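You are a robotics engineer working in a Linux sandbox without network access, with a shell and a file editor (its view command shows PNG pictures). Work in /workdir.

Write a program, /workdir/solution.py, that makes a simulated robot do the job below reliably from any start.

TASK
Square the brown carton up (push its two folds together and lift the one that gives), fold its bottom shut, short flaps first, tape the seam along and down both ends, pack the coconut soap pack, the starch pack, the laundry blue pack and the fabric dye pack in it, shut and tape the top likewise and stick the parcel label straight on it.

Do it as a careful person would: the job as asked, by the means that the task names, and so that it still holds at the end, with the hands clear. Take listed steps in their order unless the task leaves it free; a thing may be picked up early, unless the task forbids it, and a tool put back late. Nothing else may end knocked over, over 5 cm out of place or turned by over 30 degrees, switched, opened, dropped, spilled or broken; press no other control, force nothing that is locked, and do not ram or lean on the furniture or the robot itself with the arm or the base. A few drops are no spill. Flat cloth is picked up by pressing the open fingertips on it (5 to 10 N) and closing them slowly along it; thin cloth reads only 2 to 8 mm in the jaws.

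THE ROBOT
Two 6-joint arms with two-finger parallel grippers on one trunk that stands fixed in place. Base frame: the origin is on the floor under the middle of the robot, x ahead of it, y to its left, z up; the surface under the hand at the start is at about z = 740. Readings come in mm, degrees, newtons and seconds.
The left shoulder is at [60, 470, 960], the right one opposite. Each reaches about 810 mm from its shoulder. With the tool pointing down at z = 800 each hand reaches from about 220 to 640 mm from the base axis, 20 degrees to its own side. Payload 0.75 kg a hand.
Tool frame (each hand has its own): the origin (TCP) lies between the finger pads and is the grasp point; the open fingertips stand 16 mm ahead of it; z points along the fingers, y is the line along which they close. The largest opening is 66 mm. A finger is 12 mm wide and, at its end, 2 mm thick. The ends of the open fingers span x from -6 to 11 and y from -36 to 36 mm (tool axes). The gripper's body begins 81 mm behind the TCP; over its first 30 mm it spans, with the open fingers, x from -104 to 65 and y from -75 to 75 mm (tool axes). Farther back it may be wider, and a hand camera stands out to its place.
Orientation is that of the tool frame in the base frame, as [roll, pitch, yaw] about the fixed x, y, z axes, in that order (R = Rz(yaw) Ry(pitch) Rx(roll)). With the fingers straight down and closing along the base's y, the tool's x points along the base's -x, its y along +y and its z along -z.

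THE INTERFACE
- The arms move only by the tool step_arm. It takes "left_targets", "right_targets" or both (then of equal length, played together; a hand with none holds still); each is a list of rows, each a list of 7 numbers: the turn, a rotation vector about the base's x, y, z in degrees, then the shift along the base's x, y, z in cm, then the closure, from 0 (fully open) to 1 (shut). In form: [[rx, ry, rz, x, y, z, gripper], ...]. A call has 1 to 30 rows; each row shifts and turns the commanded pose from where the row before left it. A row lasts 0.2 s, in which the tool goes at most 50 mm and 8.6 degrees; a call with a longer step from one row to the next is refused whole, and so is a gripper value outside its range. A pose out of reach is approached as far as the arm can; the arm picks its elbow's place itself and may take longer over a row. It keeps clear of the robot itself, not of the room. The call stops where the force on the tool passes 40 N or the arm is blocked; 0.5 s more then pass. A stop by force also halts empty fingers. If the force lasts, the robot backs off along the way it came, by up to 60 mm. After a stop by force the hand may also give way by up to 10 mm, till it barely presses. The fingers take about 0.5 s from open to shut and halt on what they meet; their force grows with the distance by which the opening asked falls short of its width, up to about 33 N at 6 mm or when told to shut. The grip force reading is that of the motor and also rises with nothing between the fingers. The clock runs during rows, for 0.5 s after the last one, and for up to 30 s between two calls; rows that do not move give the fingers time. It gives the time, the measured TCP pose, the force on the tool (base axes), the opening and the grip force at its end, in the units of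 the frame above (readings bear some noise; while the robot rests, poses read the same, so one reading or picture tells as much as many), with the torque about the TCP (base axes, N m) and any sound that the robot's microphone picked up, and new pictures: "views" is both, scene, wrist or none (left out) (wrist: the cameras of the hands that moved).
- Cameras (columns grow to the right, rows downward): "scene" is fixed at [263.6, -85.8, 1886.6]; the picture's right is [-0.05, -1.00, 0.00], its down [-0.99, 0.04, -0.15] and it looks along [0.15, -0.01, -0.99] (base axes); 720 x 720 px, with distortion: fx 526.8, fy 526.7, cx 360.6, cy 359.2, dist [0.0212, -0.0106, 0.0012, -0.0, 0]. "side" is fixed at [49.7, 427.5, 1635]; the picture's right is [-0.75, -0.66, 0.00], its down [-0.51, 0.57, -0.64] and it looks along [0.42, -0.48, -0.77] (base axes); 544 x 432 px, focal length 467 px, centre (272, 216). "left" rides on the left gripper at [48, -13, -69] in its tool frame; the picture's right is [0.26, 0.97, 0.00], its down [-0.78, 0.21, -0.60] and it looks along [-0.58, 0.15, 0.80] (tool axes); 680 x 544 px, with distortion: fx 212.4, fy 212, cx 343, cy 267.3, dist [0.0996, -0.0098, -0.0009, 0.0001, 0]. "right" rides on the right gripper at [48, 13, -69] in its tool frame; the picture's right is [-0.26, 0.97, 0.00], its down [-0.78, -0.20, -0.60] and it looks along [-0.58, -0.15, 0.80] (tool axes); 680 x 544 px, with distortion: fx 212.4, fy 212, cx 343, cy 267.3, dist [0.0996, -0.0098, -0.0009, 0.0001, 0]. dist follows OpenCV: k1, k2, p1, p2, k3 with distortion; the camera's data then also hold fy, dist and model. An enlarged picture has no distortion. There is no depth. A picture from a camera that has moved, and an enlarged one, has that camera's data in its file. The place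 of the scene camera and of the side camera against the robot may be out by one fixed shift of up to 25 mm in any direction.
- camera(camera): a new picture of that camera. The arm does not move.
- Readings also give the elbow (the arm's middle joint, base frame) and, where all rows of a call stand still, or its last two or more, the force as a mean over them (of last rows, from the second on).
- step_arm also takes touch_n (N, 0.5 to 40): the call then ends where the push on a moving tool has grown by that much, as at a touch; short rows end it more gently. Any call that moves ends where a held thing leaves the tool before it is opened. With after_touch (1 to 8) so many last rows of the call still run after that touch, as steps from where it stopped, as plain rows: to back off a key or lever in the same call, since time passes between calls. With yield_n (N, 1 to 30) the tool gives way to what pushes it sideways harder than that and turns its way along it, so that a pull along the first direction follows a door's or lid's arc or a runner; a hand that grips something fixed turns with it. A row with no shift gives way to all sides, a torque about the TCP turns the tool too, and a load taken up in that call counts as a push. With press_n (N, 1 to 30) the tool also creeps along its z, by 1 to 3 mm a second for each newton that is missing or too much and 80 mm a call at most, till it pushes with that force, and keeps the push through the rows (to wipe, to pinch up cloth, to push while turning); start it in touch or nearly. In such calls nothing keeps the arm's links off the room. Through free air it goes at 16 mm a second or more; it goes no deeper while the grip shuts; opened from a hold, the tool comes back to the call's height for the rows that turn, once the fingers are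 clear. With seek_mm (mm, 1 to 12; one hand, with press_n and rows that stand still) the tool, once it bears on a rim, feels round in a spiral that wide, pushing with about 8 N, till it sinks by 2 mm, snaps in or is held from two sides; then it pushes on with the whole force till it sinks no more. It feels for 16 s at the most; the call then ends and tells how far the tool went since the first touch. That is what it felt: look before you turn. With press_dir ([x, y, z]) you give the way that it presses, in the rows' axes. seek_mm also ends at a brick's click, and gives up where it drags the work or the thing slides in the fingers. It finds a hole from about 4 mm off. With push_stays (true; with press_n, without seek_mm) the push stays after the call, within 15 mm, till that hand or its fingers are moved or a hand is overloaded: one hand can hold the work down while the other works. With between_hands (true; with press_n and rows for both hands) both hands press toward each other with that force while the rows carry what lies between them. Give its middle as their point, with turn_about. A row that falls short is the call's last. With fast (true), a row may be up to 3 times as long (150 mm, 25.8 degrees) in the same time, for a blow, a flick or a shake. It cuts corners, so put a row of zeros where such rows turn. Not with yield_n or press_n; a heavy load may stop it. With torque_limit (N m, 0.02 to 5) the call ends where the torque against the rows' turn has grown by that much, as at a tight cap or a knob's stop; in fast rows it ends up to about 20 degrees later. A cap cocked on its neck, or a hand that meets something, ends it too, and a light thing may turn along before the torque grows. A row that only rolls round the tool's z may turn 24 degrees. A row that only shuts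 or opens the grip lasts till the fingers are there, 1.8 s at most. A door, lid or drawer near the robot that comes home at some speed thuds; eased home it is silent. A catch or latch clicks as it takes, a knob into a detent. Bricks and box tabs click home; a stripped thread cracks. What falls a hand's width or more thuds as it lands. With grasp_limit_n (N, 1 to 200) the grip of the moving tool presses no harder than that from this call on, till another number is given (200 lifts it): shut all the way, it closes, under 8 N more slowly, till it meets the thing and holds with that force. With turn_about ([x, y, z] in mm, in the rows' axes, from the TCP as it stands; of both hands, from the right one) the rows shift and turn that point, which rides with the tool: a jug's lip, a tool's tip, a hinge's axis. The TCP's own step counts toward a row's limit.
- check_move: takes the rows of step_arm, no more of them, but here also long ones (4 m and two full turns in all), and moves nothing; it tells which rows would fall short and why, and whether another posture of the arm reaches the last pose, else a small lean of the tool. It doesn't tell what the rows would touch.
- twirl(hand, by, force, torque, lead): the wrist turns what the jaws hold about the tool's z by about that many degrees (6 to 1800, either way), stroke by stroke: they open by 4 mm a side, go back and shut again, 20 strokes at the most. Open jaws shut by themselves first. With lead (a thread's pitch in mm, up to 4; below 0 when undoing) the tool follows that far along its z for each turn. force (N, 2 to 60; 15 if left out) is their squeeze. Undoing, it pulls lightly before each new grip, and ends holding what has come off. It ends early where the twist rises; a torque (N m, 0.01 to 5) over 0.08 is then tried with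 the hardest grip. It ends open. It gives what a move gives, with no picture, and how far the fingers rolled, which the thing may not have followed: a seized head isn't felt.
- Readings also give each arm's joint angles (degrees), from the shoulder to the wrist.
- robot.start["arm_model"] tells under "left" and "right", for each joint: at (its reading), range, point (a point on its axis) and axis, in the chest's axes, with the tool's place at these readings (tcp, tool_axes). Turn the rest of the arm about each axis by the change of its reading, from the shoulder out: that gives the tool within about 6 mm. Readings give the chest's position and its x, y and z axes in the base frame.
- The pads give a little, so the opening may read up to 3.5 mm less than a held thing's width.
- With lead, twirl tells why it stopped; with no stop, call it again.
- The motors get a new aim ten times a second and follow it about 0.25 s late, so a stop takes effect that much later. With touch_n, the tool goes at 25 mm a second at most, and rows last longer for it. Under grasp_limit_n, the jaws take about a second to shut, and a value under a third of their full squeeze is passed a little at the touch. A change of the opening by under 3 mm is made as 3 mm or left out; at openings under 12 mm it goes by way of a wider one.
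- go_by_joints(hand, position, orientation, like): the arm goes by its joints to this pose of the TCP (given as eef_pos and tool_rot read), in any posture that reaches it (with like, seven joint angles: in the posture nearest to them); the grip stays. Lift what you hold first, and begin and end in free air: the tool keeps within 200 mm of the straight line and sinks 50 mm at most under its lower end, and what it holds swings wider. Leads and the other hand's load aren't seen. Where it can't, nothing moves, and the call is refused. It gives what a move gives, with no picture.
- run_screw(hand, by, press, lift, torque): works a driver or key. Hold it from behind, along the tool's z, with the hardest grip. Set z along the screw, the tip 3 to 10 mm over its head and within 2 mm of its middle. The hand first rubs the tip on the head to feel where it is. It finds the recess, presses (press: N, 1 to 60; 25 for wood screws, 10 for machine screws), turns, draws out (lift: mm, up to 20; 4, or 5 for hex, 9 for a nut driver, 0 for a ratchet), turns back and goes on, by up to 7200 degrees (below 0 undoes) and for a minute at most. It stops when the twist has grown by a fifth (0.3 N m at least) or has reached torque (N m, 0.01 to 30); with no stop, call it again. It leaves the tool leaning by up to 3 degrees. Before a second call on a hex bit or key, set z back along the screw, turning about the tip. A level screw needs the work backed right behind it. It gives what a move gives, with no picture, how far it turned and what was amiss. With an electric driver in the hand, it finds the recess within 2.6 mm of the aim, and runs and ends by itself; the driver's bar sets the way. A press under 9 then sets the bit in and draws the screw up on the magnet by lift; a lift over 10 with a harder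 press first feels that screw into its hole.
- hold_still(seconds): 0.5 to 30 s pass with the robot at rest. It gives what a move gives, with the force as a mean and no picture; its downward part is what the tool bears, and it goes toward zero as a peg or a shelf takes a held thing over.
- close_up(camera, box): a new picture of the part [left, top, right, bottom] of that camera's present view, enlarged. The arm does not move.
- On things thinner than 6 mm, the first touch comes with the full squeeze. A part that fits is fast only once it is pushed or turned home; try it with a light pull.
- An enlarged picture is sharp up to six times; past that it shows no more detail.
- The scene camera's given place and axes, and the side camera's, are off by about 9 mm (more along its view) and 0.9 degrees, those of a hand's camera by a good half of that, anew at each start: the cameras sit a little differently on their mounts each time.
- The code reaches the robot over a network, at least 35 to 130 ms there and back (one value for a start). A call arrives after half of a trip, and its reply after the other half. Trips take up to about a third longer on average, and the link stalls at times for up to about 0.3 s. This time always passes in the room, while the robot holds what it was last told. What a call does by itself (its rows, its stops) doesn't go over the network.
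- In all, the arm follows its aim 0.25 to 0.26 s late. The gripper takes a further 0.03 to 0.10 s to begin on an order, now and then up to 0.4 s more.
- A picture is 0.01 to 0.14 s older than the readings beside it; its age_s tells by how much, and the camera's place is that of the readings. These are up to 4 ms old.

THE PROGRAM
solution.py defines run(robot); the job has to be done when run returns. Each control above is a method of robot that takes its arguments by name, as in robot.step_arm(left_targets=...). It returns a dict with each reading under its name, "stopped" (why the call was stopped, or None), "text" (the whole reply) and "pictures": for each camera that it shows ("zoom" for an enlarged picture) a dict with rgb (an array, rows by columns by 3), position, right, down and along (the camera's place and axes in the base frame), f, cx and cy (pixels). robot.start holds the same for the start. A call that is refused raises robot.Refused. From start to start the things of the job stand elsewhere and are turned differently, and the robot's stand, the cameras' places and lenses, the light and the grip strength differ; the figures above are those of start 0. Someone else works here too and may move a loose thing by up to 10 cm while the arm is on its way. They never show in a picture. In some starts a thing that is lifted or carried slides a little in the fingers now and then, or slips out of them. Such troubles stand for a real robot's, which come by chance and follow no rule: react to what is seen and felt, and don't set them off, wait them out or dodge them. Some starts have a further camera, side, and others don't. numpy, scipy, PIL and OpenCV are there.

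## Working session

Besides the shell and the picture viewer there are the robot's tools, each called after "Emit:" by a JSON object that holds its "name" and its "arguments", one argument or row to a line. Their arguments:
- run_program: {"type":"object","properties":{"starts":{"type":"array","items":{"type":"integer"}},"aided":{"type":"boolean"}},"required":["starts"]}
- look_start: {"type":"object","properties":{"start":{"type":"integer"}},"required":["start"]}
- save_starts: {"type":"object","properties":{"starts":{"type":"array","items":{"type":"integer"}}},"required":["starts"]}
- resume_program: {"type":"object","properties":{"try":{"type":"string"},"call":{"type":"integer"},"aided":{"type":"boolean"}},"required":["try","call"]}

Start 0 reads:
t: 0.0
left_eef_pos: [369.0, 197.2, 1006.0]
left_tool_rot: [179.6, -0.4, 179.9]
left_contact_force: [0.2, -0.4, 0.3]
left_wrist_torque: [0.03, 0.02, 0.0]
left_grip_width: 65.9
left_gripper_force: 0.0
left_joint angles: [41.4, 11.2, 0.0, 86.0, 0.0, 83.5, 41.3]
left_elbow: [147.0, 393.0, 1243.0]
right_eef_pos: [324.3, -143.1, 1046.1]
right_tool_rot: [-179.5, -0.4, -179.9]
right_contact_force: [-0.4, -0.9, -0.2]
right_wrist_torque: [0.02, 0.03, 0.04]
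right_grip_width: 65.9
right_gripper_force: 0.0
right_joint angles: [51.1, 12.4, 0.0, 76.5, 0.0, 91.8, 50.9]
right_elbow: [136.9, -375.1, 1239.9]
chest position: [-0.1, -0.1, 960.0]
chest axes: [[1.0, 0.0, 0.0], [0.0, 1.0, 0.0], [0.0, 0.0, 1.0]]
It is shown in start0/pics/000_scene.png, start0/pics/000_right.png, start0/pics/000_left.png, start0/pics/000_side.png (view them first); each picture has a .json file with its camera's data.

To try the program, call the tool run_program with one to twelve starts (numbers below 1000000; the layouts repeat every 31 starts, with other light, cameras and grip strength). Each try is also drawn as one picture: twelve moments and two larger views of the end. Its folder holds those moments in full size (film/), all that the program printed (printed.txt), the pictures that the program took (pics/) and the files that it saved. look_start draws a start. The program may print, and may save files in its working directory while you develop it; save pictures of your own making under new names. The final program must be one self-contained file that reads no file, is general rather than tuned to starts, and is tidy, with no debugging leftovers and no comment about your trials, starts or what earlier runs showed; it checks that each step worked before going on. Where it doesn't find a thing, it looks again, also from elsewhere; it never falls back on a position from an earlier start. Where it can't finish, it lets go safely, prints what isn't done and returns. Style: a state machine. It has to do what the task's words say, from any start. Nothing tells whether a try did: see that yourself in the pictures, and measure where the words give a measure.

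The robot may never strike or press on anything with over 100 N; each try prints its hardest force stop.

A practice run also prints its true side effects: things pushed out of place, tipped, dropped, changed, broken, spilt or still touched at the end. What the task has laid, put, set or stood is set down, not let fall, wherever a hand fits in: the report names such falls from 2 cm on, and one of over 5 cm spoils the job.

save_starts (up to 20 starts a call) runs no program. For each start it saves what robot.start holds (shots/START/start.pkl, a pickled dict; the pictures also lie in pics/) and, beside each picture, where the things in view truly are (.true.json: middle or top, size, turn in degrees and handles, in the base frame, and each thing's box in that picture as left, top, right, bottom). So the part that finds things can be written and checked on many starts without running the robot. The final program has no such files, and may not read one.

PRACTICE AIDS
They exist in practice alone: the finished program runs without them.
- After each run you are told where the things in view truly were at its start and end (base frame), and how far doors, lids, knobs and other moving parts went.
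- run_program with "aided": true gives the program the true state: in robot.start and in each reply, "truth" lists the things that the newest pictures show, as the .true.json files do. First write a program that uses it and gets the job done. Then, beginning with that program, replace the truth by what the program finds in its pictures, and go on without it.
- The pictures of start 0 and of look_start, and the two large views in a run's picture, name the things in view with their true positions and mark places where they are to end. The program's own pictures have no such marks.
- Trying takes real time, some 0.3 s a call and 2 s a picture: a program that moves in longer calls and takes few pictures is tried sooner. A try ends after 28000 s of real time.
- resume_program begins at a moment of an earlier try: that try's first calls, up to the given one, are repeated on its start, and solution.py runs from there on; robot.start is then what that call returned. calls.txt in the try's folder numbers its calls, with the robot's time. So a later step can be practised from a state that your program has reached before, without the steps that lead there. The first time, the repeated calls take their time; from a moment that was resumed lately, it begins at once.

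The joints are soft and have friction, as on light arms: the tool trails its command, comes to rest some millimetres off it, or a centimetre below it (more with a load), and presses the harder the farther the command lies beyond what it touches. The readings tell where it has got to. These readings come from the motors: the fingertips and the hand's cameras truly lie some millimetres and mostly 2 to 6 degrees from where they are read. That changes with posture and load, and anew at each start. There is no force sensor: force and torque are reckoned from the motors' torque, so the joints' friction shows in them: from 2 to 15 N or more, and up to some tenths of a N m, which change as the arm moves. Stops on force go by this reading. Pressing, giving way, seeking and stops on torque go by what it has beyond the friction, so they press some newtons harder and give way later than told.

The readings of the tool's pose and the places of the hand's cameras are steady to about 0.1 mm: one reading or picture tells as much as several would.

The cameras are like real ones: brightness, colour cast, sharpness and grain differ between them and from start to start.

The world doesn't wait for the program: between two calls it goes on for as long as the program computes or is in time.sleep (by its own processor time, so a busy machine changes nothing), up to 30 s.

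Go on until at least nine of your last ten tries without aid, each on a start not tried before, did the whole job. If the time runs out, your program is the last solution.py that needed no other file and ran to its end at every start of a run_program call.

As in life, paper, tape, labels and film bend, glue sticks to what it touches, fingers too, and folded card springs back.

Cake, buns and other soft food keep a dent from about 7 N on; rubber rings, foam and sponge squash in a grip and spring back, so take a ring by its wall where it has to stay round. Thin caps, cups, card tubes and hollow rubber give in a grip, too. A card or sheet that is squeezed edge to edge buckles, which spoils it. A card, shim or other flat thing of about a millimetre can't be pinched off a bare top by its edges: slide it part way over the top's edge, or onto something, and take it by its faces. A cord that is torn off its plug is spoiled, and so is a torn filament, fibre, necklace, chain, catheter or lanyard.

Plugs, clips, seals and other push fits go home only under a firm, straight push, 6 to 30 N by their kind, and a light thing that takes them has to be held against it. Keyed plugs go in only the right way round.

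```bash
cd /workdir; ls -laR . | head -50; cat start0/pics/*.json; nproc; free -g; python3 -V
```

```text
.:
total 16
drwxr-xr-x  4 agent agent 4096 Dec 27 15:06 .
drwxr-xr-x 22 root  root  4096 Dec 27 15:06 ..
drwxr-xr-x  2 agent agent 4096 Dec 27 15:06 pics
drwxr-xr-x  3 agent agent 4096 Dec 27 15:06 start0

./pics:
total 8
drwxr-xr-x 2 agent agent 4096 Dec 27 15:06 .
drwxr-xr-x 4 agent agent 4096 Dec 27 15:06 ..

./start0:
total 12
drwxr-xr-x 3 agent agent 4096 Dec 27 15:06 .
drwxr-xr-x 4 agent agent 4096 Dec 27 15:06 ..
drwxr-xr-x 2 agent agent 4096 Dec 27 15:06 pics

./start0/pics:
total 2100
drwxr-xr-x 2 agent agent   4096 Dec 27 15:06 .
drwxr-xr-x 3 agent agent   4096 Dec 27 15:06 ..
-rw-r--r-- 1 agent agent    271 Jan  1  1970 000_left.json
-rw-r--r-- 1 agent agent 555470 Jan  1  1970 000_left.png
-rw-r--r-- 1 agent agent    278 Jan  1  1970 000_right.json
-rw-r--r-- 1 agent agent 563448 Jan  1  1970 000_right.png
-rw-r--r-- 1 agent agent    272 Jan  1  1970 000_scene.json
-rw-r--r-- 1 agent agent 603948 Jan  1  1970 000_scene.png
-rw-r--r-- 1 agent agent    195 Jan  1  1970 000_side.json
-rw-r--r-- 1 agent agent 396776 Jan  1  1970 000_side.png
{"position": [321.4, 183.1, 1074.9], "right": [-0.257, 0.9664, 0.0076], "down": [0.78, 0.2027, 0.5919], "along": [0.5705, 0.1581, -0.806], "f": 212.4, "cx": 343.0, "cy": 267.3, "fy": 212.0, "dist": [0.0996, -0.0098, -0.0009, 0.0001, 0], "model": "radial", "age_s": 0.025}{"position": [277.7, -130.3, 1115.6], "right": [0.2519, 0.9677, -0.0123], "down": [0.7807, -0.1956, 0.5935], "along": [0.5719, -0.1592, -0.8047], "f": 212.4, "cx": 343.0, "cy": 267.3, "fy": 212.0, "dist": [0.0996, -0.0098, -0.0009, 0.0001, 0], "model": "radial", "age_s": 0.027}{"position": [263.6, -85.8, 1886.6], "right": [-0.0453, -0.999, 0.0], "down": [-0.9874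, 0.0448, -0.1515], "along": [0.1513, -0.0069, -0.9885], "f": 526.8, "cx": 360.6, "cy": 359.2, "fy": 526.7, "dist": [0.0212, -0.0106, 0.0012, -0.0, 0], "model": "radial", "age_s": 0.029}{"position": [49.7, 427.5, 1635.0], "right": [-0.7482, -0.6634, 0.0], "down": [-0.5094, 0.5745, -0.6407], "along": [0.425, -0.4794, -0.7678], "f": 466.8, "cx": 272.0, "cy": 216.0, "age_s": 0.049}2
               total        used        free      shared  buff/cache   available
Mem:               3           0           3           0           0           3
Swap:              0           0           0
Python 3.13.15
```

View /workdir/start0/pics/000_scene.png

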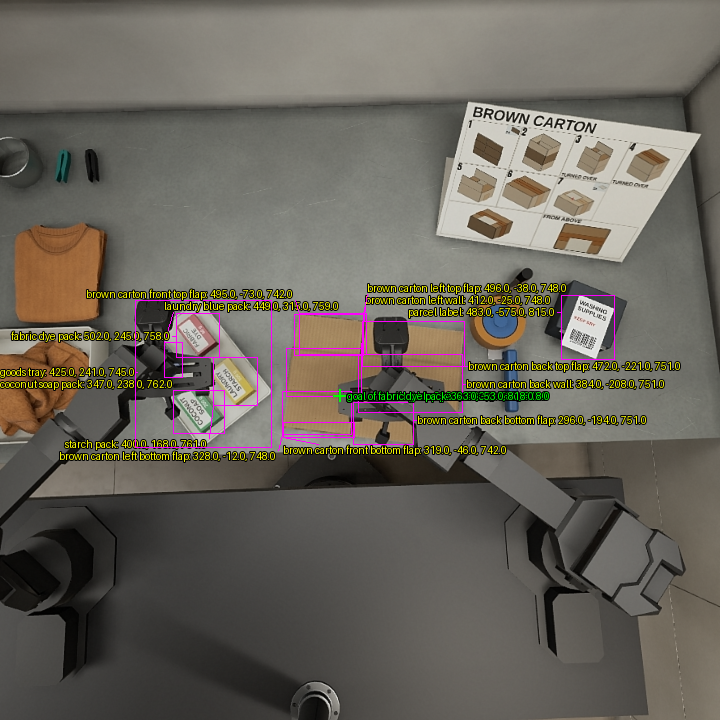

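View /workdir/start0/pics/000_right.png

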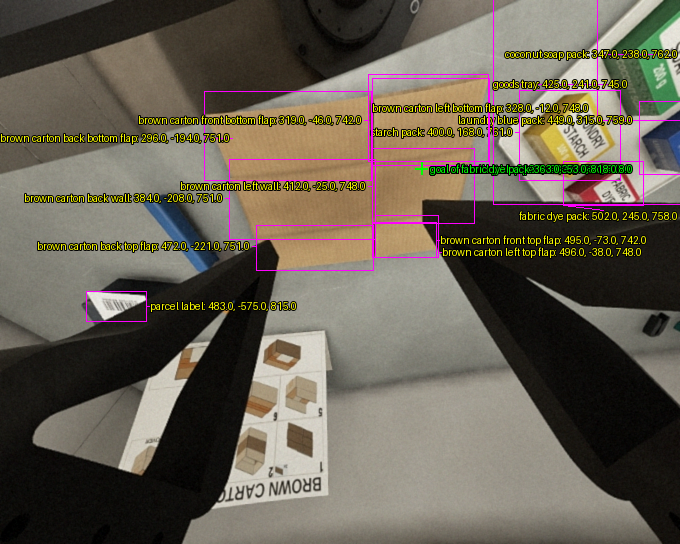

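View /workdir/start0/pics/000_left.png

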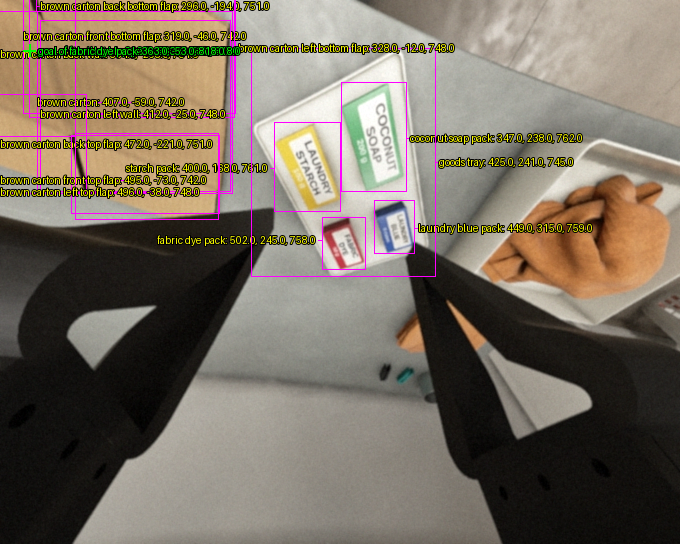

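View /workdir/start0/pics/000_side.png

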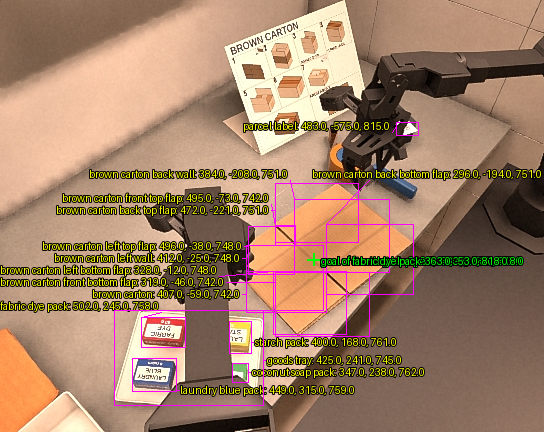

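Emit:
{"name": "save_starts", "arguments": {
  "starts": [0,1,2,3,4,5,6,7,8,9,10,11,12,13,14,15,16,17,18,19]
}}

```text
shots/0: start.pkl, pics/000_scene.true.json, pics/000_right.true.json, pics/000_left.true.json, pics/000_side.true.json
shots/1: start.pkl, pics/000_scene.true.json, pics/000_right.true.json, pics/000_left.true.json, pics/000_side.true.json
shots/2: start.pkl, pics/000_scene.true.json, pics/000_right.true.json, pics/000_left.true.json, pics/000_side.true.json
shots/3: start.pkl, pics/000_scene.true.json, pics/000_right.true.json, pics/000_left.true.json, pics/000_side.true.json
shots/4: start.pkl, pics/000_scene.true.json, pics/000_right.true.json, pics/000_left.true.json, pics/000_side.true.json
shots/5: start.pkl, pics/000_scene.true.json, pics/000_right.true.json, pics/000_left.true.json, pics/000_side.true.json
shots/6: start.pkl, pics/000_scene.true.json, pics/000_right.true.json, pics/000_left.true.json, pics/000_side.true.json
shots/7: start.pkl, pics/000_scene.true.json, pics/000_right.true.json, pics/000_left.true.json, pics/000_side.true.json
shots/8: start.pkl, pics/000_scene.true.json, pics/000_right.true.json, pics/000_left.true.json, pics/000_side.true.json
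shots/9: start.pkl, pics/000_scene.true.json, pics/000_right.true.json, pics/000_left.true.json, pics/000_side.true.json
shots/10: start.pkl, pics/000_scene.true.json, pics/000_right.true.json, pics/000_left.true.json, pics/000_side.true.json
shots/11: start.pkl, pics/000_scene.true.json, pics/000_right.true.json, pics/000_left.true.json, pics/000_side.true.json
shots/12: start.pkl, pics/000_scene.true.json, pics/000_right.true.json, pics/000_left.true.json, pics/000_side.true.json
shots/13: start.pkl, pics/000_scene.true.json, pics/000_right.true.json, pics/000_left.true.json, pics/000_side.true.json
shots/14: start.pkl, pics/000_scene.true.json, pics/000_right.true.json, pics/000_left.true.json, pics/000_side.true.json
shots/15: start.pkl, pics/000_scene.true.json, pics/000_right.true.json, pics/000_left.true.json, pics/000_side.true.json
shots/16: start.pkl, pics/000_scene.true.json, pics/000_right.true.json, pics/000_left.true.json, pics/000_side.true.json
shots/17: start.pkl, pics/000_scene.true.json, pics/000_right.true.json, pics/000_left.true.json, pics/000_side.true.json
shots/18: start.pkl, pics/000_scene.true.json, pics/000_right.true.json, pics/000_left.true.json, pics/000_side.true.json
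shots/19: start.pkl, pics/000_scene.true.json, pics/000_right.true.json, pics/000_left.true.json, pics/000_side.true.json
```

Emit:
{"name": "save_starts", "arguments": {
  "starts": [20,21,22,23,24,25,26,27,28,29,30]
}}

```text
shots/20: start.pkl, pics/000_scene.true.json, pics/000_right.true.json, pics/000_left.true.json, pics/000_side.true.json
shots/21: start.pkl, pics/000_scene.true.json, pics/000_right.true.json, pics/000_left.true.json, pics/000_side.true.json
shots/22: start.pkl, pics/000_scene.true.json, pics/000_right.true.json, pics/000_left.true.json, pics/000_side.true.json
shots/23: start.pkl, pics/000_scene.true.json, pics/000_right.true.json, pics/000_left.true.json, pics/000_side.true.json
shots/24: start.pkl, pics/000_scene.true.json, pics/000_right.true.json, pics/000_left.true.json, pics/000_side.true.json
shots/25: start.pkl, pics/000_scene.true.json, pics/000_right.true.json, pics/000_left.true.json, pics/000_side.true.json
shots/26: start.pkl, pics/000_scene.true.json, pics/000_right.true.json, pics/000_left.true.json, pics/000_side.true.json
shots/27: start.pkl, pics/000_scene.true.json, pics/000_right.true.json, pics/000_left.true.json, pics/000_side.true.json
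shots/28: start.pkl, pics/000_scene.true.json, pics/000_right.true.json, pics/000_left.true.json, pics/000_side.true.json
shots/29: start.pkl, pics/000_scene.true.json, pics/000_right.true.json, pics/000_left.true.json, pics/000_side.true.json
shots/30: start.pkl, pics/000_scene.true.json, pics/000_right.true.json, pics/000_left.true.json, pics/000_side.true.json
```

```bash
cd /workdir; ls shots/0 shots/0/pics; cat shots/0/pics/000_scene.true.json; python3 -c "
import pickle
s=pickle.load(open('shots/0/start.pkl','rb'))
for k,v in s.items():
    if k=='pictures':
        for c,p in v.items(): print(c,{a:(b if a!='rgb' else b.shape) for a,b in p.items()})
    else: print(k,v)
"; pip list 2>/dev/null
```

```text
shots/0:
pics
start.pkl

shots/0/pics:
000_left.json
000_left.png
000_left.true.json
000_right.json
000_right.png
000_right.true.json
000_scene.json
000_scene.png
000_scene.true.json
000_side.json
000_side.png
000_side.true.json
{"time_s": 0.0, "things": [{"name": "brown carton", "centre": [407.0, -59.0, 742.0], "size": [220.0, 101.0, 4.0], "yaw": -99.0, "tilt": 0, "foot_top_z": [740.0, 743.0]}, {"name": "coconut soap pack", "centre": [347.0, 238.0, 762.0], "size": [95.0, 52.0, 36.0], "yaw": 37.0, "tilt": 0, "foot_top_z": [744.0, 780.0], "box": [173, 390, 224, 433]}, {"name": "brown carton inside", "top": [363.0, -53.0, 818.0], "size": [208.0, 138.0], "yaw": -99.0}, {"name": "starch pack", "centre": [400.0, 168.0, 761.0], "size": [90.0, 50.0, 34.0], "yaw": 37.0, "tilt": 0, "foot_top_z": [744.0, 778.0], "box": [213, 357, 257, 405]}, {"name": "laundry blue pack", "centre": [449.0, 315.0, 759.0], "size": [70.0, 46.0, 30.0], "yaw": 37.0, "tilt": 0, "foot_top_z": [744.0, 774.0], "box": [164, 342, 182, 377]}, {"name": "fabric dye pack", "centre": [502.0, 245.0, 758.0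], "size": [80.0, 48.0, 28.0], "yaw": 37.0, "tilt": 0, "foot_top_z": [744.0, 772.0], "box": [176, 313, 219, 357]}, {"name": "parcel label", "centre": [483.0, -575.0, 815.0], "size": [76.0, 114.0, 0.0], "yaw": -115.0, "tilt": 0, "foot_top_z": [814.0, 816.0], "box": [561, 295, 614, 359]}, {"name": "goods tray", "centre": [425.0, 241.0, 745.0], "size": [190.0, 265.0, 10.0], "yaw": -53.0, "tilt": 0, "foot_top_z": [740.0, 750.0], "box": [135, 300, 271, 447]}, {"name": "brown carton back bottom flap", "centre": [296.0, -194.0, 751.0], "handles": [[261.0, -225.0, 751.0]], "moves": "turns", "axis": [-0.15, -0.99, 0.0], "pivot": [334.0, -200.0, 751.0], "now": 0.0, "shut_open": [90.0, 0.0], "box": [353, 402, 413, 444]}, {"name": "brown carton back wall", "centre": [384.0, -208.0, 751.0], "moves": "turns", "axis": [-0.99, 0.15, 0.0], "pivot": [367.0, -316.0, 749.0], "now": 178.0, "shut_open": [90.0, 0.0], "box": [358, 354, 462, 412]}, {"name": "brown carton front bottom flap", "centre": [319.0, -46.0, 742.0], "handles": [[295.0, -6.0, 742.0]], "moves": "turns", "axis": [0.15, 0.99, 0.0], "pivot": [357.0, -52.0, 742.0], "now": 0.0, "shut_open": [90.0, 0.0], "box": [283, 422, 354, 437]}, {"name": "brown carton left bottom flap", "centre": [328.0, -12.0, 748.0], "handles": [[295.0, -31.0, 749.0]], "moves": "turns", "axis": [-0.15, -0.99, 0.03], "pivot": [366.0, -18.0, 748.0], "now": 0.0, "shut_open": [90.0, 0.0], "box": [282, 391, 351, 434]}, {"name": "brown carton left wall", "centre": [412.0, -25.0, 748.0], "moves": "turns", "axis": [-0.99, 0.15, 0.0], "pivot": [401.0, -99.0, 749.0], "now": 2.0, "shut_open": [90.0, 0.0], "box": [286, 348, 361, 396]}, {"name": "brown carton back top flap", "centre": [472.0, -221.0, 751.0], "handles": [[501.0, -226.0, 751.0]], "moves": "turns", "axis":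 [0.15, 0.99, 0.0], "pivot": [434.0, -215.0, 751.0], "now": 0.0, "shut_open": [90.0, 0.0], "box": [362, 321, 464, 366]}, {"name": "brown carton front top flap", "centre": [495.0, -73.0, 742.0], "handles": [[524.0, -77.0, 742.0]], "moves": "turns", "axis": [-0.15, -0.99, 0.0], "pivot": [457.0, -67.0, 742.0], "now": 0.0, "shut_open": [90.0, 0.0], "box": [299, 313, 366, 354]}, {"name": "brown carton left top flap", "centre": [496.0, -38.0, 748.0], "handles": [[526.0, -42.0, 748.0]], "moves": "turns", "axis": [0.15, 0.99, -0.03], "pivot": [458.0, -32.0, 748.0], "now": 0.0, "shut_open": [90.0, 0.0], "box": [294, 314, 363, 355]}]}stopped None
text t: 0.0
left_eef_pos: [369.0, 197.2, 1006.0]
left_tool_rot: [179.6, -0.4, 179.9]
left_contact_force: [0.2, -0.4, 0.3]
left_wrist_torque: [0.03, 0.02, 0.0]
left_grip_width: 65.9
left_gripper_force: 0.0
left_joint angles: [41.4, 11.2, 0.0, 86.0, 0.0, 83.5, 41.3]
left_elbow: [147.0, 393.0, 1243.0]
right_eef_pos: [324.3, -143.1, 1046.1]
right_tool_rot: [-179.5, -0.4, -179.9]
right_contact_force: [-0.4, -0.9, -0.2]
right_wrist_torque: [0.02, 0.03, 0.04]
right_grip_width: 65.9
right_gripper_force: 0.0
right_joint angles: [51.1, 12.4, 0.0, 76.5, 0.0, 91.8, 50.9]
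right_elbow: [136.9, -375.1, 1239.9]
chest position: [-0.1, -0.1, 960.0]
chest axes: [[1.0, 0.0, 0.0], [0.0, 1.0, 0.0], [0.0, 0.0, 1.0]]
t 0.0
left_eef_pos [369.0, 197.2, 1006.0]
left_tool_rot [179.6, -0.4, 179.9]
left_contact_force [0.2, -0.4, 0.3]
left_wrist_torque [0.03, 0.02, 0.0]
left_grip_width 65.9
left_gripper_force 0.0
left_joint angles [41.4, 11.2, 0.0, 86.0, 0.0, 83.5, 41.3]
left_elbow [147.0, 393.0, 1243.0]
right_eef_pos [324.3, -143.1, 1046.1]
right_tool_rot [-179.5, -0.4, -179.9]
right_contact_force [-0.4, -0.9, -0.2]
right_wrist_torque [0.02, 0.03, 0.04]
right_grip_width 65.9
right_gripper_force 0.0
right_joint angles [51.1, 12.4, 0.0, 76.5, 0.0, 91.8, 50.9]
right_elbow [136.9, -375.1, 1239.9]
chest position [-0.1, -0.1, 960.0]
chest axes [[1.0, 0.0, 0.0], [0.0, 1.0, 0.0], [0.0, 0.0, 1.0]]
scene {'position': array([ 263.6,  -85.8, 1886.6]), 'right': array([-0.0453, -0.999 ,  0.    ]), 'down': array([-0.9874,  0.0448, -0.1515]), 'along': array([ 0.1513, -0.0069, -0.9885]), 'f': 526.8, 'cx': 360.6, 'cy': 359.2, 'fy': 526.7, 'dist': array([ 0.0212, -0.0106,  0.0012, -0.    ,  0.    ]), 'model': 'radial', 'age_s': 0.029, 'rgb': (720, 720, 3)}
right {'position': array([ 277.7, -130.3, 1115.6]), 'right': array([ 0.2519,  0.9677, -0.0123]), 'down': array([ 0.7807, -0.1956,  0.5935]), 'along': array([ 0.5719, -0.1592, -0.8047]), 'f': 212.4, 'cx': 343.0, 'cy': 267.3, 'fy': 212.0, 'dist': array([ 0.0996, -0.0098, -0.0009,  0.0001,  0.    ]), 'model': 'radial', 'age_s': 0.027, 'rgb': (544, 680, 3)}
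left {'position': array([ 321.4,  183.1, 1074.9]), 'right': array([-0.257 ,  0.9664,  0.0076]), 'down': array([0.78  , 0.2027, 0.5919]), 'along': array([ 0.5705,  0.1581, -0.806 ]), 'f': 212.4, 'cx': 343.0, 'cy': 267.3, 'fy': 212.0, 'dist': array([ 0.0996, -0.0098, -0.0009,  0.0001,  0.    ]), 'model': 'radial', 'age_s': 0.025, 'rgb': (544, 680, 3)}
side {'position': array([  49.7,  427.5, 1635. ]), 'right': array([-0.7482, -0.6634,  0.    ]), 'down': array([-0.5094,  0.5745, -0.6407]), 'along': array([ 0.425 , -0.4794, -0.7678]), 'f': 466.8, 'cx': 272.0, 'cy': 216.0, 'age_s': 0.049, 'rgb': (432, 544, 3)}
arm_model {'left': {'at': [41.44, 11.16, 0.0, 85.95, 0.0, 83.52, 41.33], 'range': [[-175.0, 175.0], [-104.0, 70.0], [0.0, 0.0], [2.0, 178.0], [-175.0, 175.0], [-105.0, 126.0], [-175.0, 175.0]], 'point': [[60.0, 470.0, -48.0], [60.0, 470.0, 0.0], [60.0, 470.0, 0.0], [147.3, 392.9, 282.8], [296.1, 261.6, 258.0], [370.5, 195.9, 245.6], [369.6, 196.6, 140.9]], 'axis': [[0.0, 0.0, -1.0], [0.6618, 0.7497, 0.0], [0.0, 0.0, 0.0], [0.6618, 0.7497, 0.0], [-0.7439, 0.6567, 0.1239], [0.6618, 0.7497, 0.0], [0.0083, -0.0073, 0.9999]], 'slides': [False, False, False, False, False, False, False], 'tcp': [368.9, 197.3, 45.9], 'tool_axes': [[-1.0, 0.0011, 0.0075], [0.0011, 1.0, 0.0073], [-0.0075, 0.0073, -0.9999]]}, 'right': {'at': [51.05, 12.44, 0.0, 76.48, -0.01, 91.76, 50.89], 'range': [[-175.0, 175.0], [-104.0, 70.0], [0.0, 0.0], [2.0, 178.0], [-175.0, 175.0], [-105.0, 126.0], [-175.0, 175.0]], 'point': [[60.0, -470.0, -48.1], [60.0, -470.0, 0.0], [60.0, -470.0, 0.0], [137.2, -374.5, 280.1], [262.9, -219.0, 283.9], [325.7, -141.2, 285.8], [325.0, -142.2, 181.1]], 'axis': [[0.0, 0.0, 1.0], [-0.7777, 0.6286, 0.0], [0.0, 0.0, 0.0], [-0.7777, 0.6286, 0.0], [0.6285, 0.7776, 0.0189], [-0.7777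, 0.6286, -0.0002], [-0.0073, -0.0094, -0.9999]], 'slides': [False, False, False, False, False, False, False], 'tcp': [324.4, -143.1, 86.1], 'tool_axes': [[-1.0, -0.0019, 0.0065], [-0.002, 1.0, -0.0094], [-0.0065, -0.0094, -0.9999]]}}
```

View /workdir/shots/0/pics/000_scene.png

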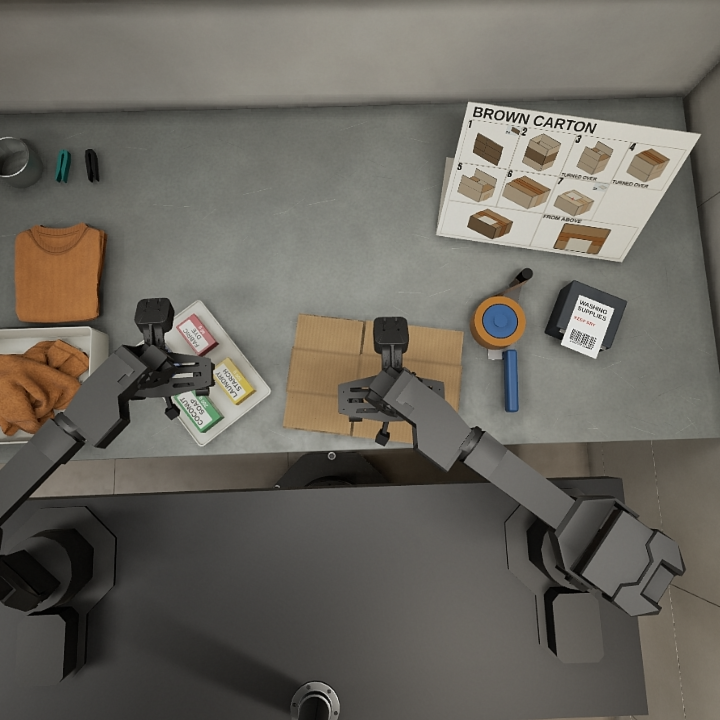

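```bash
cd /workdir; mkdir -p v; python3 -c "
from PIL import Image, ImageDraw
import json
for g in range(3):
    W=Image.new('RGB',(720*3,420*4))
    for i in range(12):
        s=g*12+i
        if s>30: break
        im=Image.open(f'shots/{s}/pics/000_scene.png').crop((0,80,720,500))
        ImageDraw.Draw(im).text((5,5),str(s),fill=(255,255,0))
        W.paste(im,((i%3)*720,(i//3)*420))
    W.save(f'v/all{g}.png')
for s in range(31):
    t=json.load(open(f'shots/{s}/pics/000_scene.true.json'))['things']
    print(s, json.load(open(f'shots/{s}/pics/000_scene.json'))['position'])
    for x in t:
        if 'size' in x: print('   ',x['name'],x.get('centre',x.get('top')),x['size'],x['yaw'])
" | head -150
```

```text
0 [263.6, -85.8, 1886.6]
    brown carton [407.0, -59.0, 742.0] [220.0, 101.0, 4.0] -99.0
    coconut soap pack [347.0, 238.0, 762.0] [95.0, 52.0, 36.0] 37.0
    brown carton inside [363.0, -53.0, 818.0] [208.0, 138.0] -99.0
    starch pack [400.0, 168.0, 761.0] [90.0, 50.0, 34.0] 37.0
    laundry blue pack [449.0, 315.0, 759.0] [70.0, 46.0, 30.0] 37.0
    fabric dye pack [502.0, 245.0, 758.0] [80.0, 48.0, 28.0] 37.0
    parcel label [483.0, -575.0, 815.0] [76.0, 114.0, 0.0] -115.0
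    goods tray [425.0, 241.0, 745.0] [190.0, 265.0, 10.0] -53.0
1 [207.0, -227.3, 1863.1]
    brown carton [471.0, -69.0, 742.0] [220.0, 101.0, 4.0] -98.0
    coconut soap pack [592.0, 258.0, 762.0] [95.0, 52.0, 36.0] -145.0
    brown carton inside [427.0, -63.0, 818.0] [208.0, 138.0] -98.0
    starch pack [541.0, 330.0, 761.0] [90.0, 50.0, 34.0] -145.0
    laundry blue pack [487.0, 184.0, 759.0] [70.0, 46.0, 30.0] -145.0
    fabric dye pack [436.0, 256.0, 758.0] [80.0, 48.0, 28.0] -145.0
    parcel label [486.0, -620.0, 815.0] [76.0, 114.0, 0.0] -89.0
    goods tray [514.0, 257.0, 745.0] [190.0, 265.0, 10.0] 125.0
2 [203.1, -86.6, 1843.8]
    brown carton [475.0, 11.0, 742.0] [220.0, 101.0, 4.0] -94.0
    coconut soap pack [490.0, 284.0, 762.0] [95.0, 52.0, 36.0] 84.0
    brown carton inside [430.0, 14.0, 818.0] [208.0, 138.0] -94.0
    starch pack [577.0, 275.0, 761.0] [90.0, 50.0, 34.0] 84.0
    laundry blue pack [503.0, 411.0, 759.0] [70.0, 46.0, 30.0] 84.0
    fabric dye pack [590.0, 402.0, 758.0] [80.0, 48.0, 28.0] 84.0
    parcel label [526.0, -507.0, 815.0] [76.0, 114.0, 0.0] -119.0
    goods tray [540.0, 343.0, 745.0] [190.0, 265.0, 10.0] -6.0
    blue tape gun [487.0, -321.0, 769.0] [307.0, 125.0, 58.0] -10.0
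3 [803.5, 3.8, 2004.9]
    brown carton [416.0, -8.0, 742.0] [220.0, 101.0, 4.0] -86.0
    coconut soap pack [645.0, 218.0, 762.0] [95.0, 52.0, 36.0] -168.0
    brown carton inside [372.0, -11.0, 818.0] [208.0, 138.0] -86.0
    starch pack [626.0, 304.0, 761.0] [90.0, 50.0, 34.0] -168.0
    laundry blue pack [520.0, 191.0, 759.0] [70.0, 46.0, 30.0] -168.0
    fabric dye pack [501.0, 277.0, 758.0] [80.0, 48.0, 28.0] -168.0
    parcel label [451.0, -530.0, 815.0] [76.0, 114.0, 0.0] -75.0
    white wash basket [401.0, 625.0, 780.0] [270.0, 230.0, 80.0] -90.0
4 [-89.0, 113.3, 2143.4]
    brown carton [446.0, 40.0, 742.0] [220.0, 101.0, 4.0] -90.0
    coconut soap pack [499.0, 308.0, 762.0] [95.0, 52.0, 36.0] 55.0
    brown carton inside [401.0, 40.0, 818.0] [208.0, 138.0] -90.0
    starch pack [572.0, 259.0, 761.0] [90.0, 50.0, 34.0] 55.0
    laundry blue pack [572.0, 414.0, 759.0] [70.0, 46.0, 30.0] 55.0
    fabric dye pack [644.0, 364.0, 758.0] [80.0, 48.0, 28.0] 55.0
    parcel label [420.0, -472.0, 815.0] [76.0, 114.0, 0.0] -90.0
    goods tray [572.0, 336.0, 745.0] [190.0, 265.0, 10.0] -35.0
5 [684.7, 121.6, 1906.3]
    brown carton [453.0, 85.0, 742.0] [220.0, 101.0, 4.0] -94.0
    coconut soap pack [590.0, 357.0, 762.0] [95.0, 52.0, 36.0] -153.0
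    brown carton inside [408.0, 89.0, 818.0] [208.0, 138.0] -94.0
    starch pack [550.0, 435.0, 761.0] [90.0, 50.0, 34.0] -153.0
    laundry blue pack [476.0, 299.0, 759.0] [70.0, 46.0, 30.0] -153.0
    fabric dye pack [436.0, 377.0, 758.0] [80.0, 48.0, 28.0] -153.0
    parcel label [483.0, -486.0, 815.0] [76.0, 114.0, 0.0] -70.0
    goods tray [513.0, 367.0, 745.0] [190.0, 265.0, 10.0] 117.0
6 [195.4, 380.8, 2152.3]
    brown carton [423.0, 54.0, 742.0] [220.0, 101.0, 4.0] -92.0
    coconut soap pack [449.0, 403.0, 762.0] [95.0, 52.0, 36.0] -6.0
    brown carton inside [378.0, 55.0, 818.0] [208.0, 138.0] -92.0
    starch pack [441.0, 315.0, 761.0] [90.0, 50.0, 34.0] -6.0
    laundry blue pack [577.0, 390.0, 759.0] [70.0, 46.0, 30.0] -6.0
    fabric dye pack [568.0, 303.0, 758.0] [80.0, 48.0, 28.0] -6.0
    parcel label [380.0, -461.0, 815.0] [76.0, 114.0, 0.0] -112.0
    goods tray [509.0, 353.0, 745.0] [190.0, 265.0, 10.0] -96.0
7 [722.8, 119.9, 1911.0]
    brown carton [472.0, 19.0, 742.0] [220.0, 101.0, 4.0] -84.0
    coconut soap pack [474.0, 427.0, 762.0] [95.0, 52.0, 36.0] -64.0
    brown carton inside [428.0, 15.0, 818.0] [208.0, 138.0] -84.0
    starch pack [395.0, 388.0, 761.0] [90.0, 50.0, 34.0] -64.0
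    laundry blue pack [531.0, 312.0, 759.0] [70.0, 46.0, 30.0] -64.0
    fabric dye pack [452.0, 273.0, 758.0] [80.0, 48.0, 28.0] -64.0
    parcel label [477.0, -470.0, 815.0] [76.0, 114.0, 0.0] -85.0
    goods tray [463.0, 350.0, 745.0] [190.0, 265.0, 10.0] -154.0
8 [265.9, 121.7, 1848.1]
    brown carton [421.0, 91.0, 742.0] [220.0, 101.0, 4.0] -83.0
    coconut soap pack [595.0, 307.0, 762.0] [95.0, 52.0, 36.0] -170.0
    brown carton inside [377.0, 86.0, 818.0] [208.0, 138.0] -83.0
    starch pack [580.0, 393.0, 761.0] [90.0, 50.0, 34.0] -170.0
    laundry blue pack [469.0, 285.0, 759.0] [70.0, 46.0, 30.0] -170.0
    fabric dye pack [454.0, 371.0, 758.0] [80.0, 48.0, 28.0] -170.0
    parcel label [378.0, -420.0, 815.0] [76.0, 114.0, 0.0] -84.0
    goods tray [524.0, 339.0, 745.0] [190.0, 265.0, 10.0] 100.0
9 [-93.4, 3.1, 1491.4]
    brown carton [430.0, 148.0, 742.0] [220.0, 101.0, 4.0] -87.0
    coconut soap pack [533.0, 516.0, 762.0] [95.0, 52.0, 36.0] -90.0
    brown carton inside [385.0, 146.0, 818.0] [208.0, 138.0] -87.0
    starch pack [445.0, 515.0, 761.0] [90.0, 50.0, 34.0] -90.0
    laundry blue pack [534.0, 388.0, 759.0] [70.0, 46.0, 30.0] -90.0
    fabric dye pack [446.0, 387.0, 758.0] [80.0, 48.0, 28.0] -90.0
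    parcel label [411.0, -402.0, 815.0] [76.0, 114.0, 0.0] -83.0
    goods tray [489.0, 451.0, 745.0] [190.0, 265.0, 10.0] -180.0
    blue tape gun [426.0, -200.0, 769.0] [307.0, 125.0, 58.0] -4.0
10 [76.3, -69.0, 1866.8]
    brown carton [446.0, 90.0, 742.0] [220.0, 101.0, 4.0] -90.0
    coconut soap pack [485.0, 331.0, 762.0] [95.0, 52.0, 36.0] 162.0
    brown carton inside [401.0, 90.0, 818.0] [208.0, 138.0] -90.0
    starch pack [512.0, 415.0, 761.0] [90.0, 50.0, 34.0] 162.0
    laundry blue pack [363.0, 372.0, 759.0] [70.0, 46.0, 30.0] 162.0
    fabric dye pack [391.0, 455.0, 758.0] [80.0, 48.0, 28.0] 162.0
    parcel label [420.0, -422.0, 815.0] [76.0, 114.0, 0.0] -90.0
    goods tray [438.0, 393.0, 745.0] [190.0, 265.0, 10.0] 72.0
11 [551.4, -111.6, 1895.7]
    brown carton [497.0, 38.0, 742.0] [220.0, 101.0, 4.0] -121.0
    coconut soap pack [542.0, 350.0, 762.0] [95.0, 52.0, 36.0] 38.0
    brown carton inside [459.0, 61.0, 818.0] [208.0, 138.0] -121.0
    starch pack [596.0, 281.0, 761.0] [90.0, 50.0, 34.0] 38.0
    laundry blue pack [642.0, 429.0, 759.0] [70.0, 46.0, 30.0] 38.0
    fabric dye pack [696.0, 360.0, 758.0] [80.0, 48.0, 28.0] 38.0
    parcel label [420.0, -494.0, 815.0] [76.0, 114.0, 0.0] -68.0
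    goods tray [619.0, 355.0, 745.0] [190.0, 265.0, 10.0] -52.0
12 [112.5, -90.4, 2054.9]
    brown carton [427.0, -72.0, 742.0] [220.0, 101.0, 4.0] -73.0
    coconut soap pack [553.0, 184.0, 762.0] [95.0, 52.0, 36.0] 144.0
    brown carton inside [384.0, -85.0, 818.0] [208.0, 138.0] -73.0
    starch pack [604.0, 255.0, 761.0] [90.0, 50.0, 34.0] 144.0
    laundry blue pack [449.0, 259.0, 759.0] [70.0, 46.0, 30.0] 144.0
    fabric dye pack [501.0, 330.0, 758.0] [80.0, 48.0, 28.0] 144.0
    parcel label [459.0, -578.0, 815.0] [76.0, 114.0, 0.0] -97.0
13 [683.0, -250.0, 1860.8]
    brown carton [423.0, 9.0, 742.0] [220.0, 101.0, 4.0] -109.0
    coconut soap pack [547.0, 224.0, 762.0] [95.0, 52.0, 36.0] -179.0
    brown carton inside [381.0, 24.0, 818.0] [208.0, 138.0] -109.0
    starch pack [546.0, 312.0, 761.0] [90.0, 50.0, 34.0] -179.0
    laundry blue pack [419.0, 221.0, 759.0] [70.0, 46.0, 30.0] -179.0
    fabric dye pack [418.0, 309.0, 758.0] [80.0, 48.0, 28.0] -179.0
    parcel label [391.0, -489.0, 815.0] [76.0, 114.0, 0.0] -90.0
    goods tray [483.0, 267.0, 745.0] [190.0, 265.0, 10.0] 91.0
14 [-58.2, -146.0, 2156.6]
    brown carton [446.0, 140.0, 742.0] [220.0, 101.0, 4.0] -90.0
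    coconut soap pack [585.0, 378.0, 762.0] [95.0, 52.0, 36.0] 131.0
    brown carton inside [401.0, 140.0, 818.0] [208.0, 138.0] -90.0
    starch pack [651.0, 436.0, 761.0] [90.0, 50.0, 34.0] 131.0
    laundry blue pack [501.0, 474.0, 759.0] [70.0, 46.0, 30.0] 131.0
    fabric dye pack [567.0, 532.0, 758.0] [80.0, 48.0, 28.0] 131.0
    parcel label [420.0, -372.0, 815.0] [76.0, 114.0, 0.0] -90.0
    blue tape gun [451.0, -215.0, 769.0] [307.0, 125.0, 58.0] 0.0
15 [97.6, 6.9, 1864.2]
    brown carton [446.0, -10.0, 742.0] [220.0, 101.0, 4.0] -90.0
    coconut soap pack [427.0, 347.0, 762.0] [95.0, 52.0, 36.0] -34.0
    brown carton inside [401.0, -10.0, 818.0] [208.0, 138.0] -90.0
    starch pack [377.0, 274.0, 761.0] [90.0, 50.0, 34.0] -34.0
    laundry blue pack [533.0, 274.0, 759.0] [70.0, 46.0, 30.0] -34.0
    fabric dye pack [483.0, 202.0, 758.0] [80.0, 48.0, 28.0] -34.0
    parcel label [420.0, -522.0, 815.0] [76.0, 114.0, 0.0] -90.0
    goods tray [455.0, 274.0, 745.0] [190.0, 265.0, 10.0] -124.0
16 [339.8, 137.7, 1841.5]
    brown carton [407.0, -42.0, 742.0] [220.0, 101.0, 4.0] -92.0
    coconut soap pack [549.0, 207.0, 762.0] [95.0, 52.0, 36.0] 127.0
    brown carton inside [362.0, -40.0, 818.0] [208.0, 138.0] -92.0
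    starch pack [619.0, 260.0, 761.0] [90.0, 50.0, 34.0] 127.0Exception ignored on flushing sys.stdout:
BrokenPipeError: [Errno 32] Broken pipe
```

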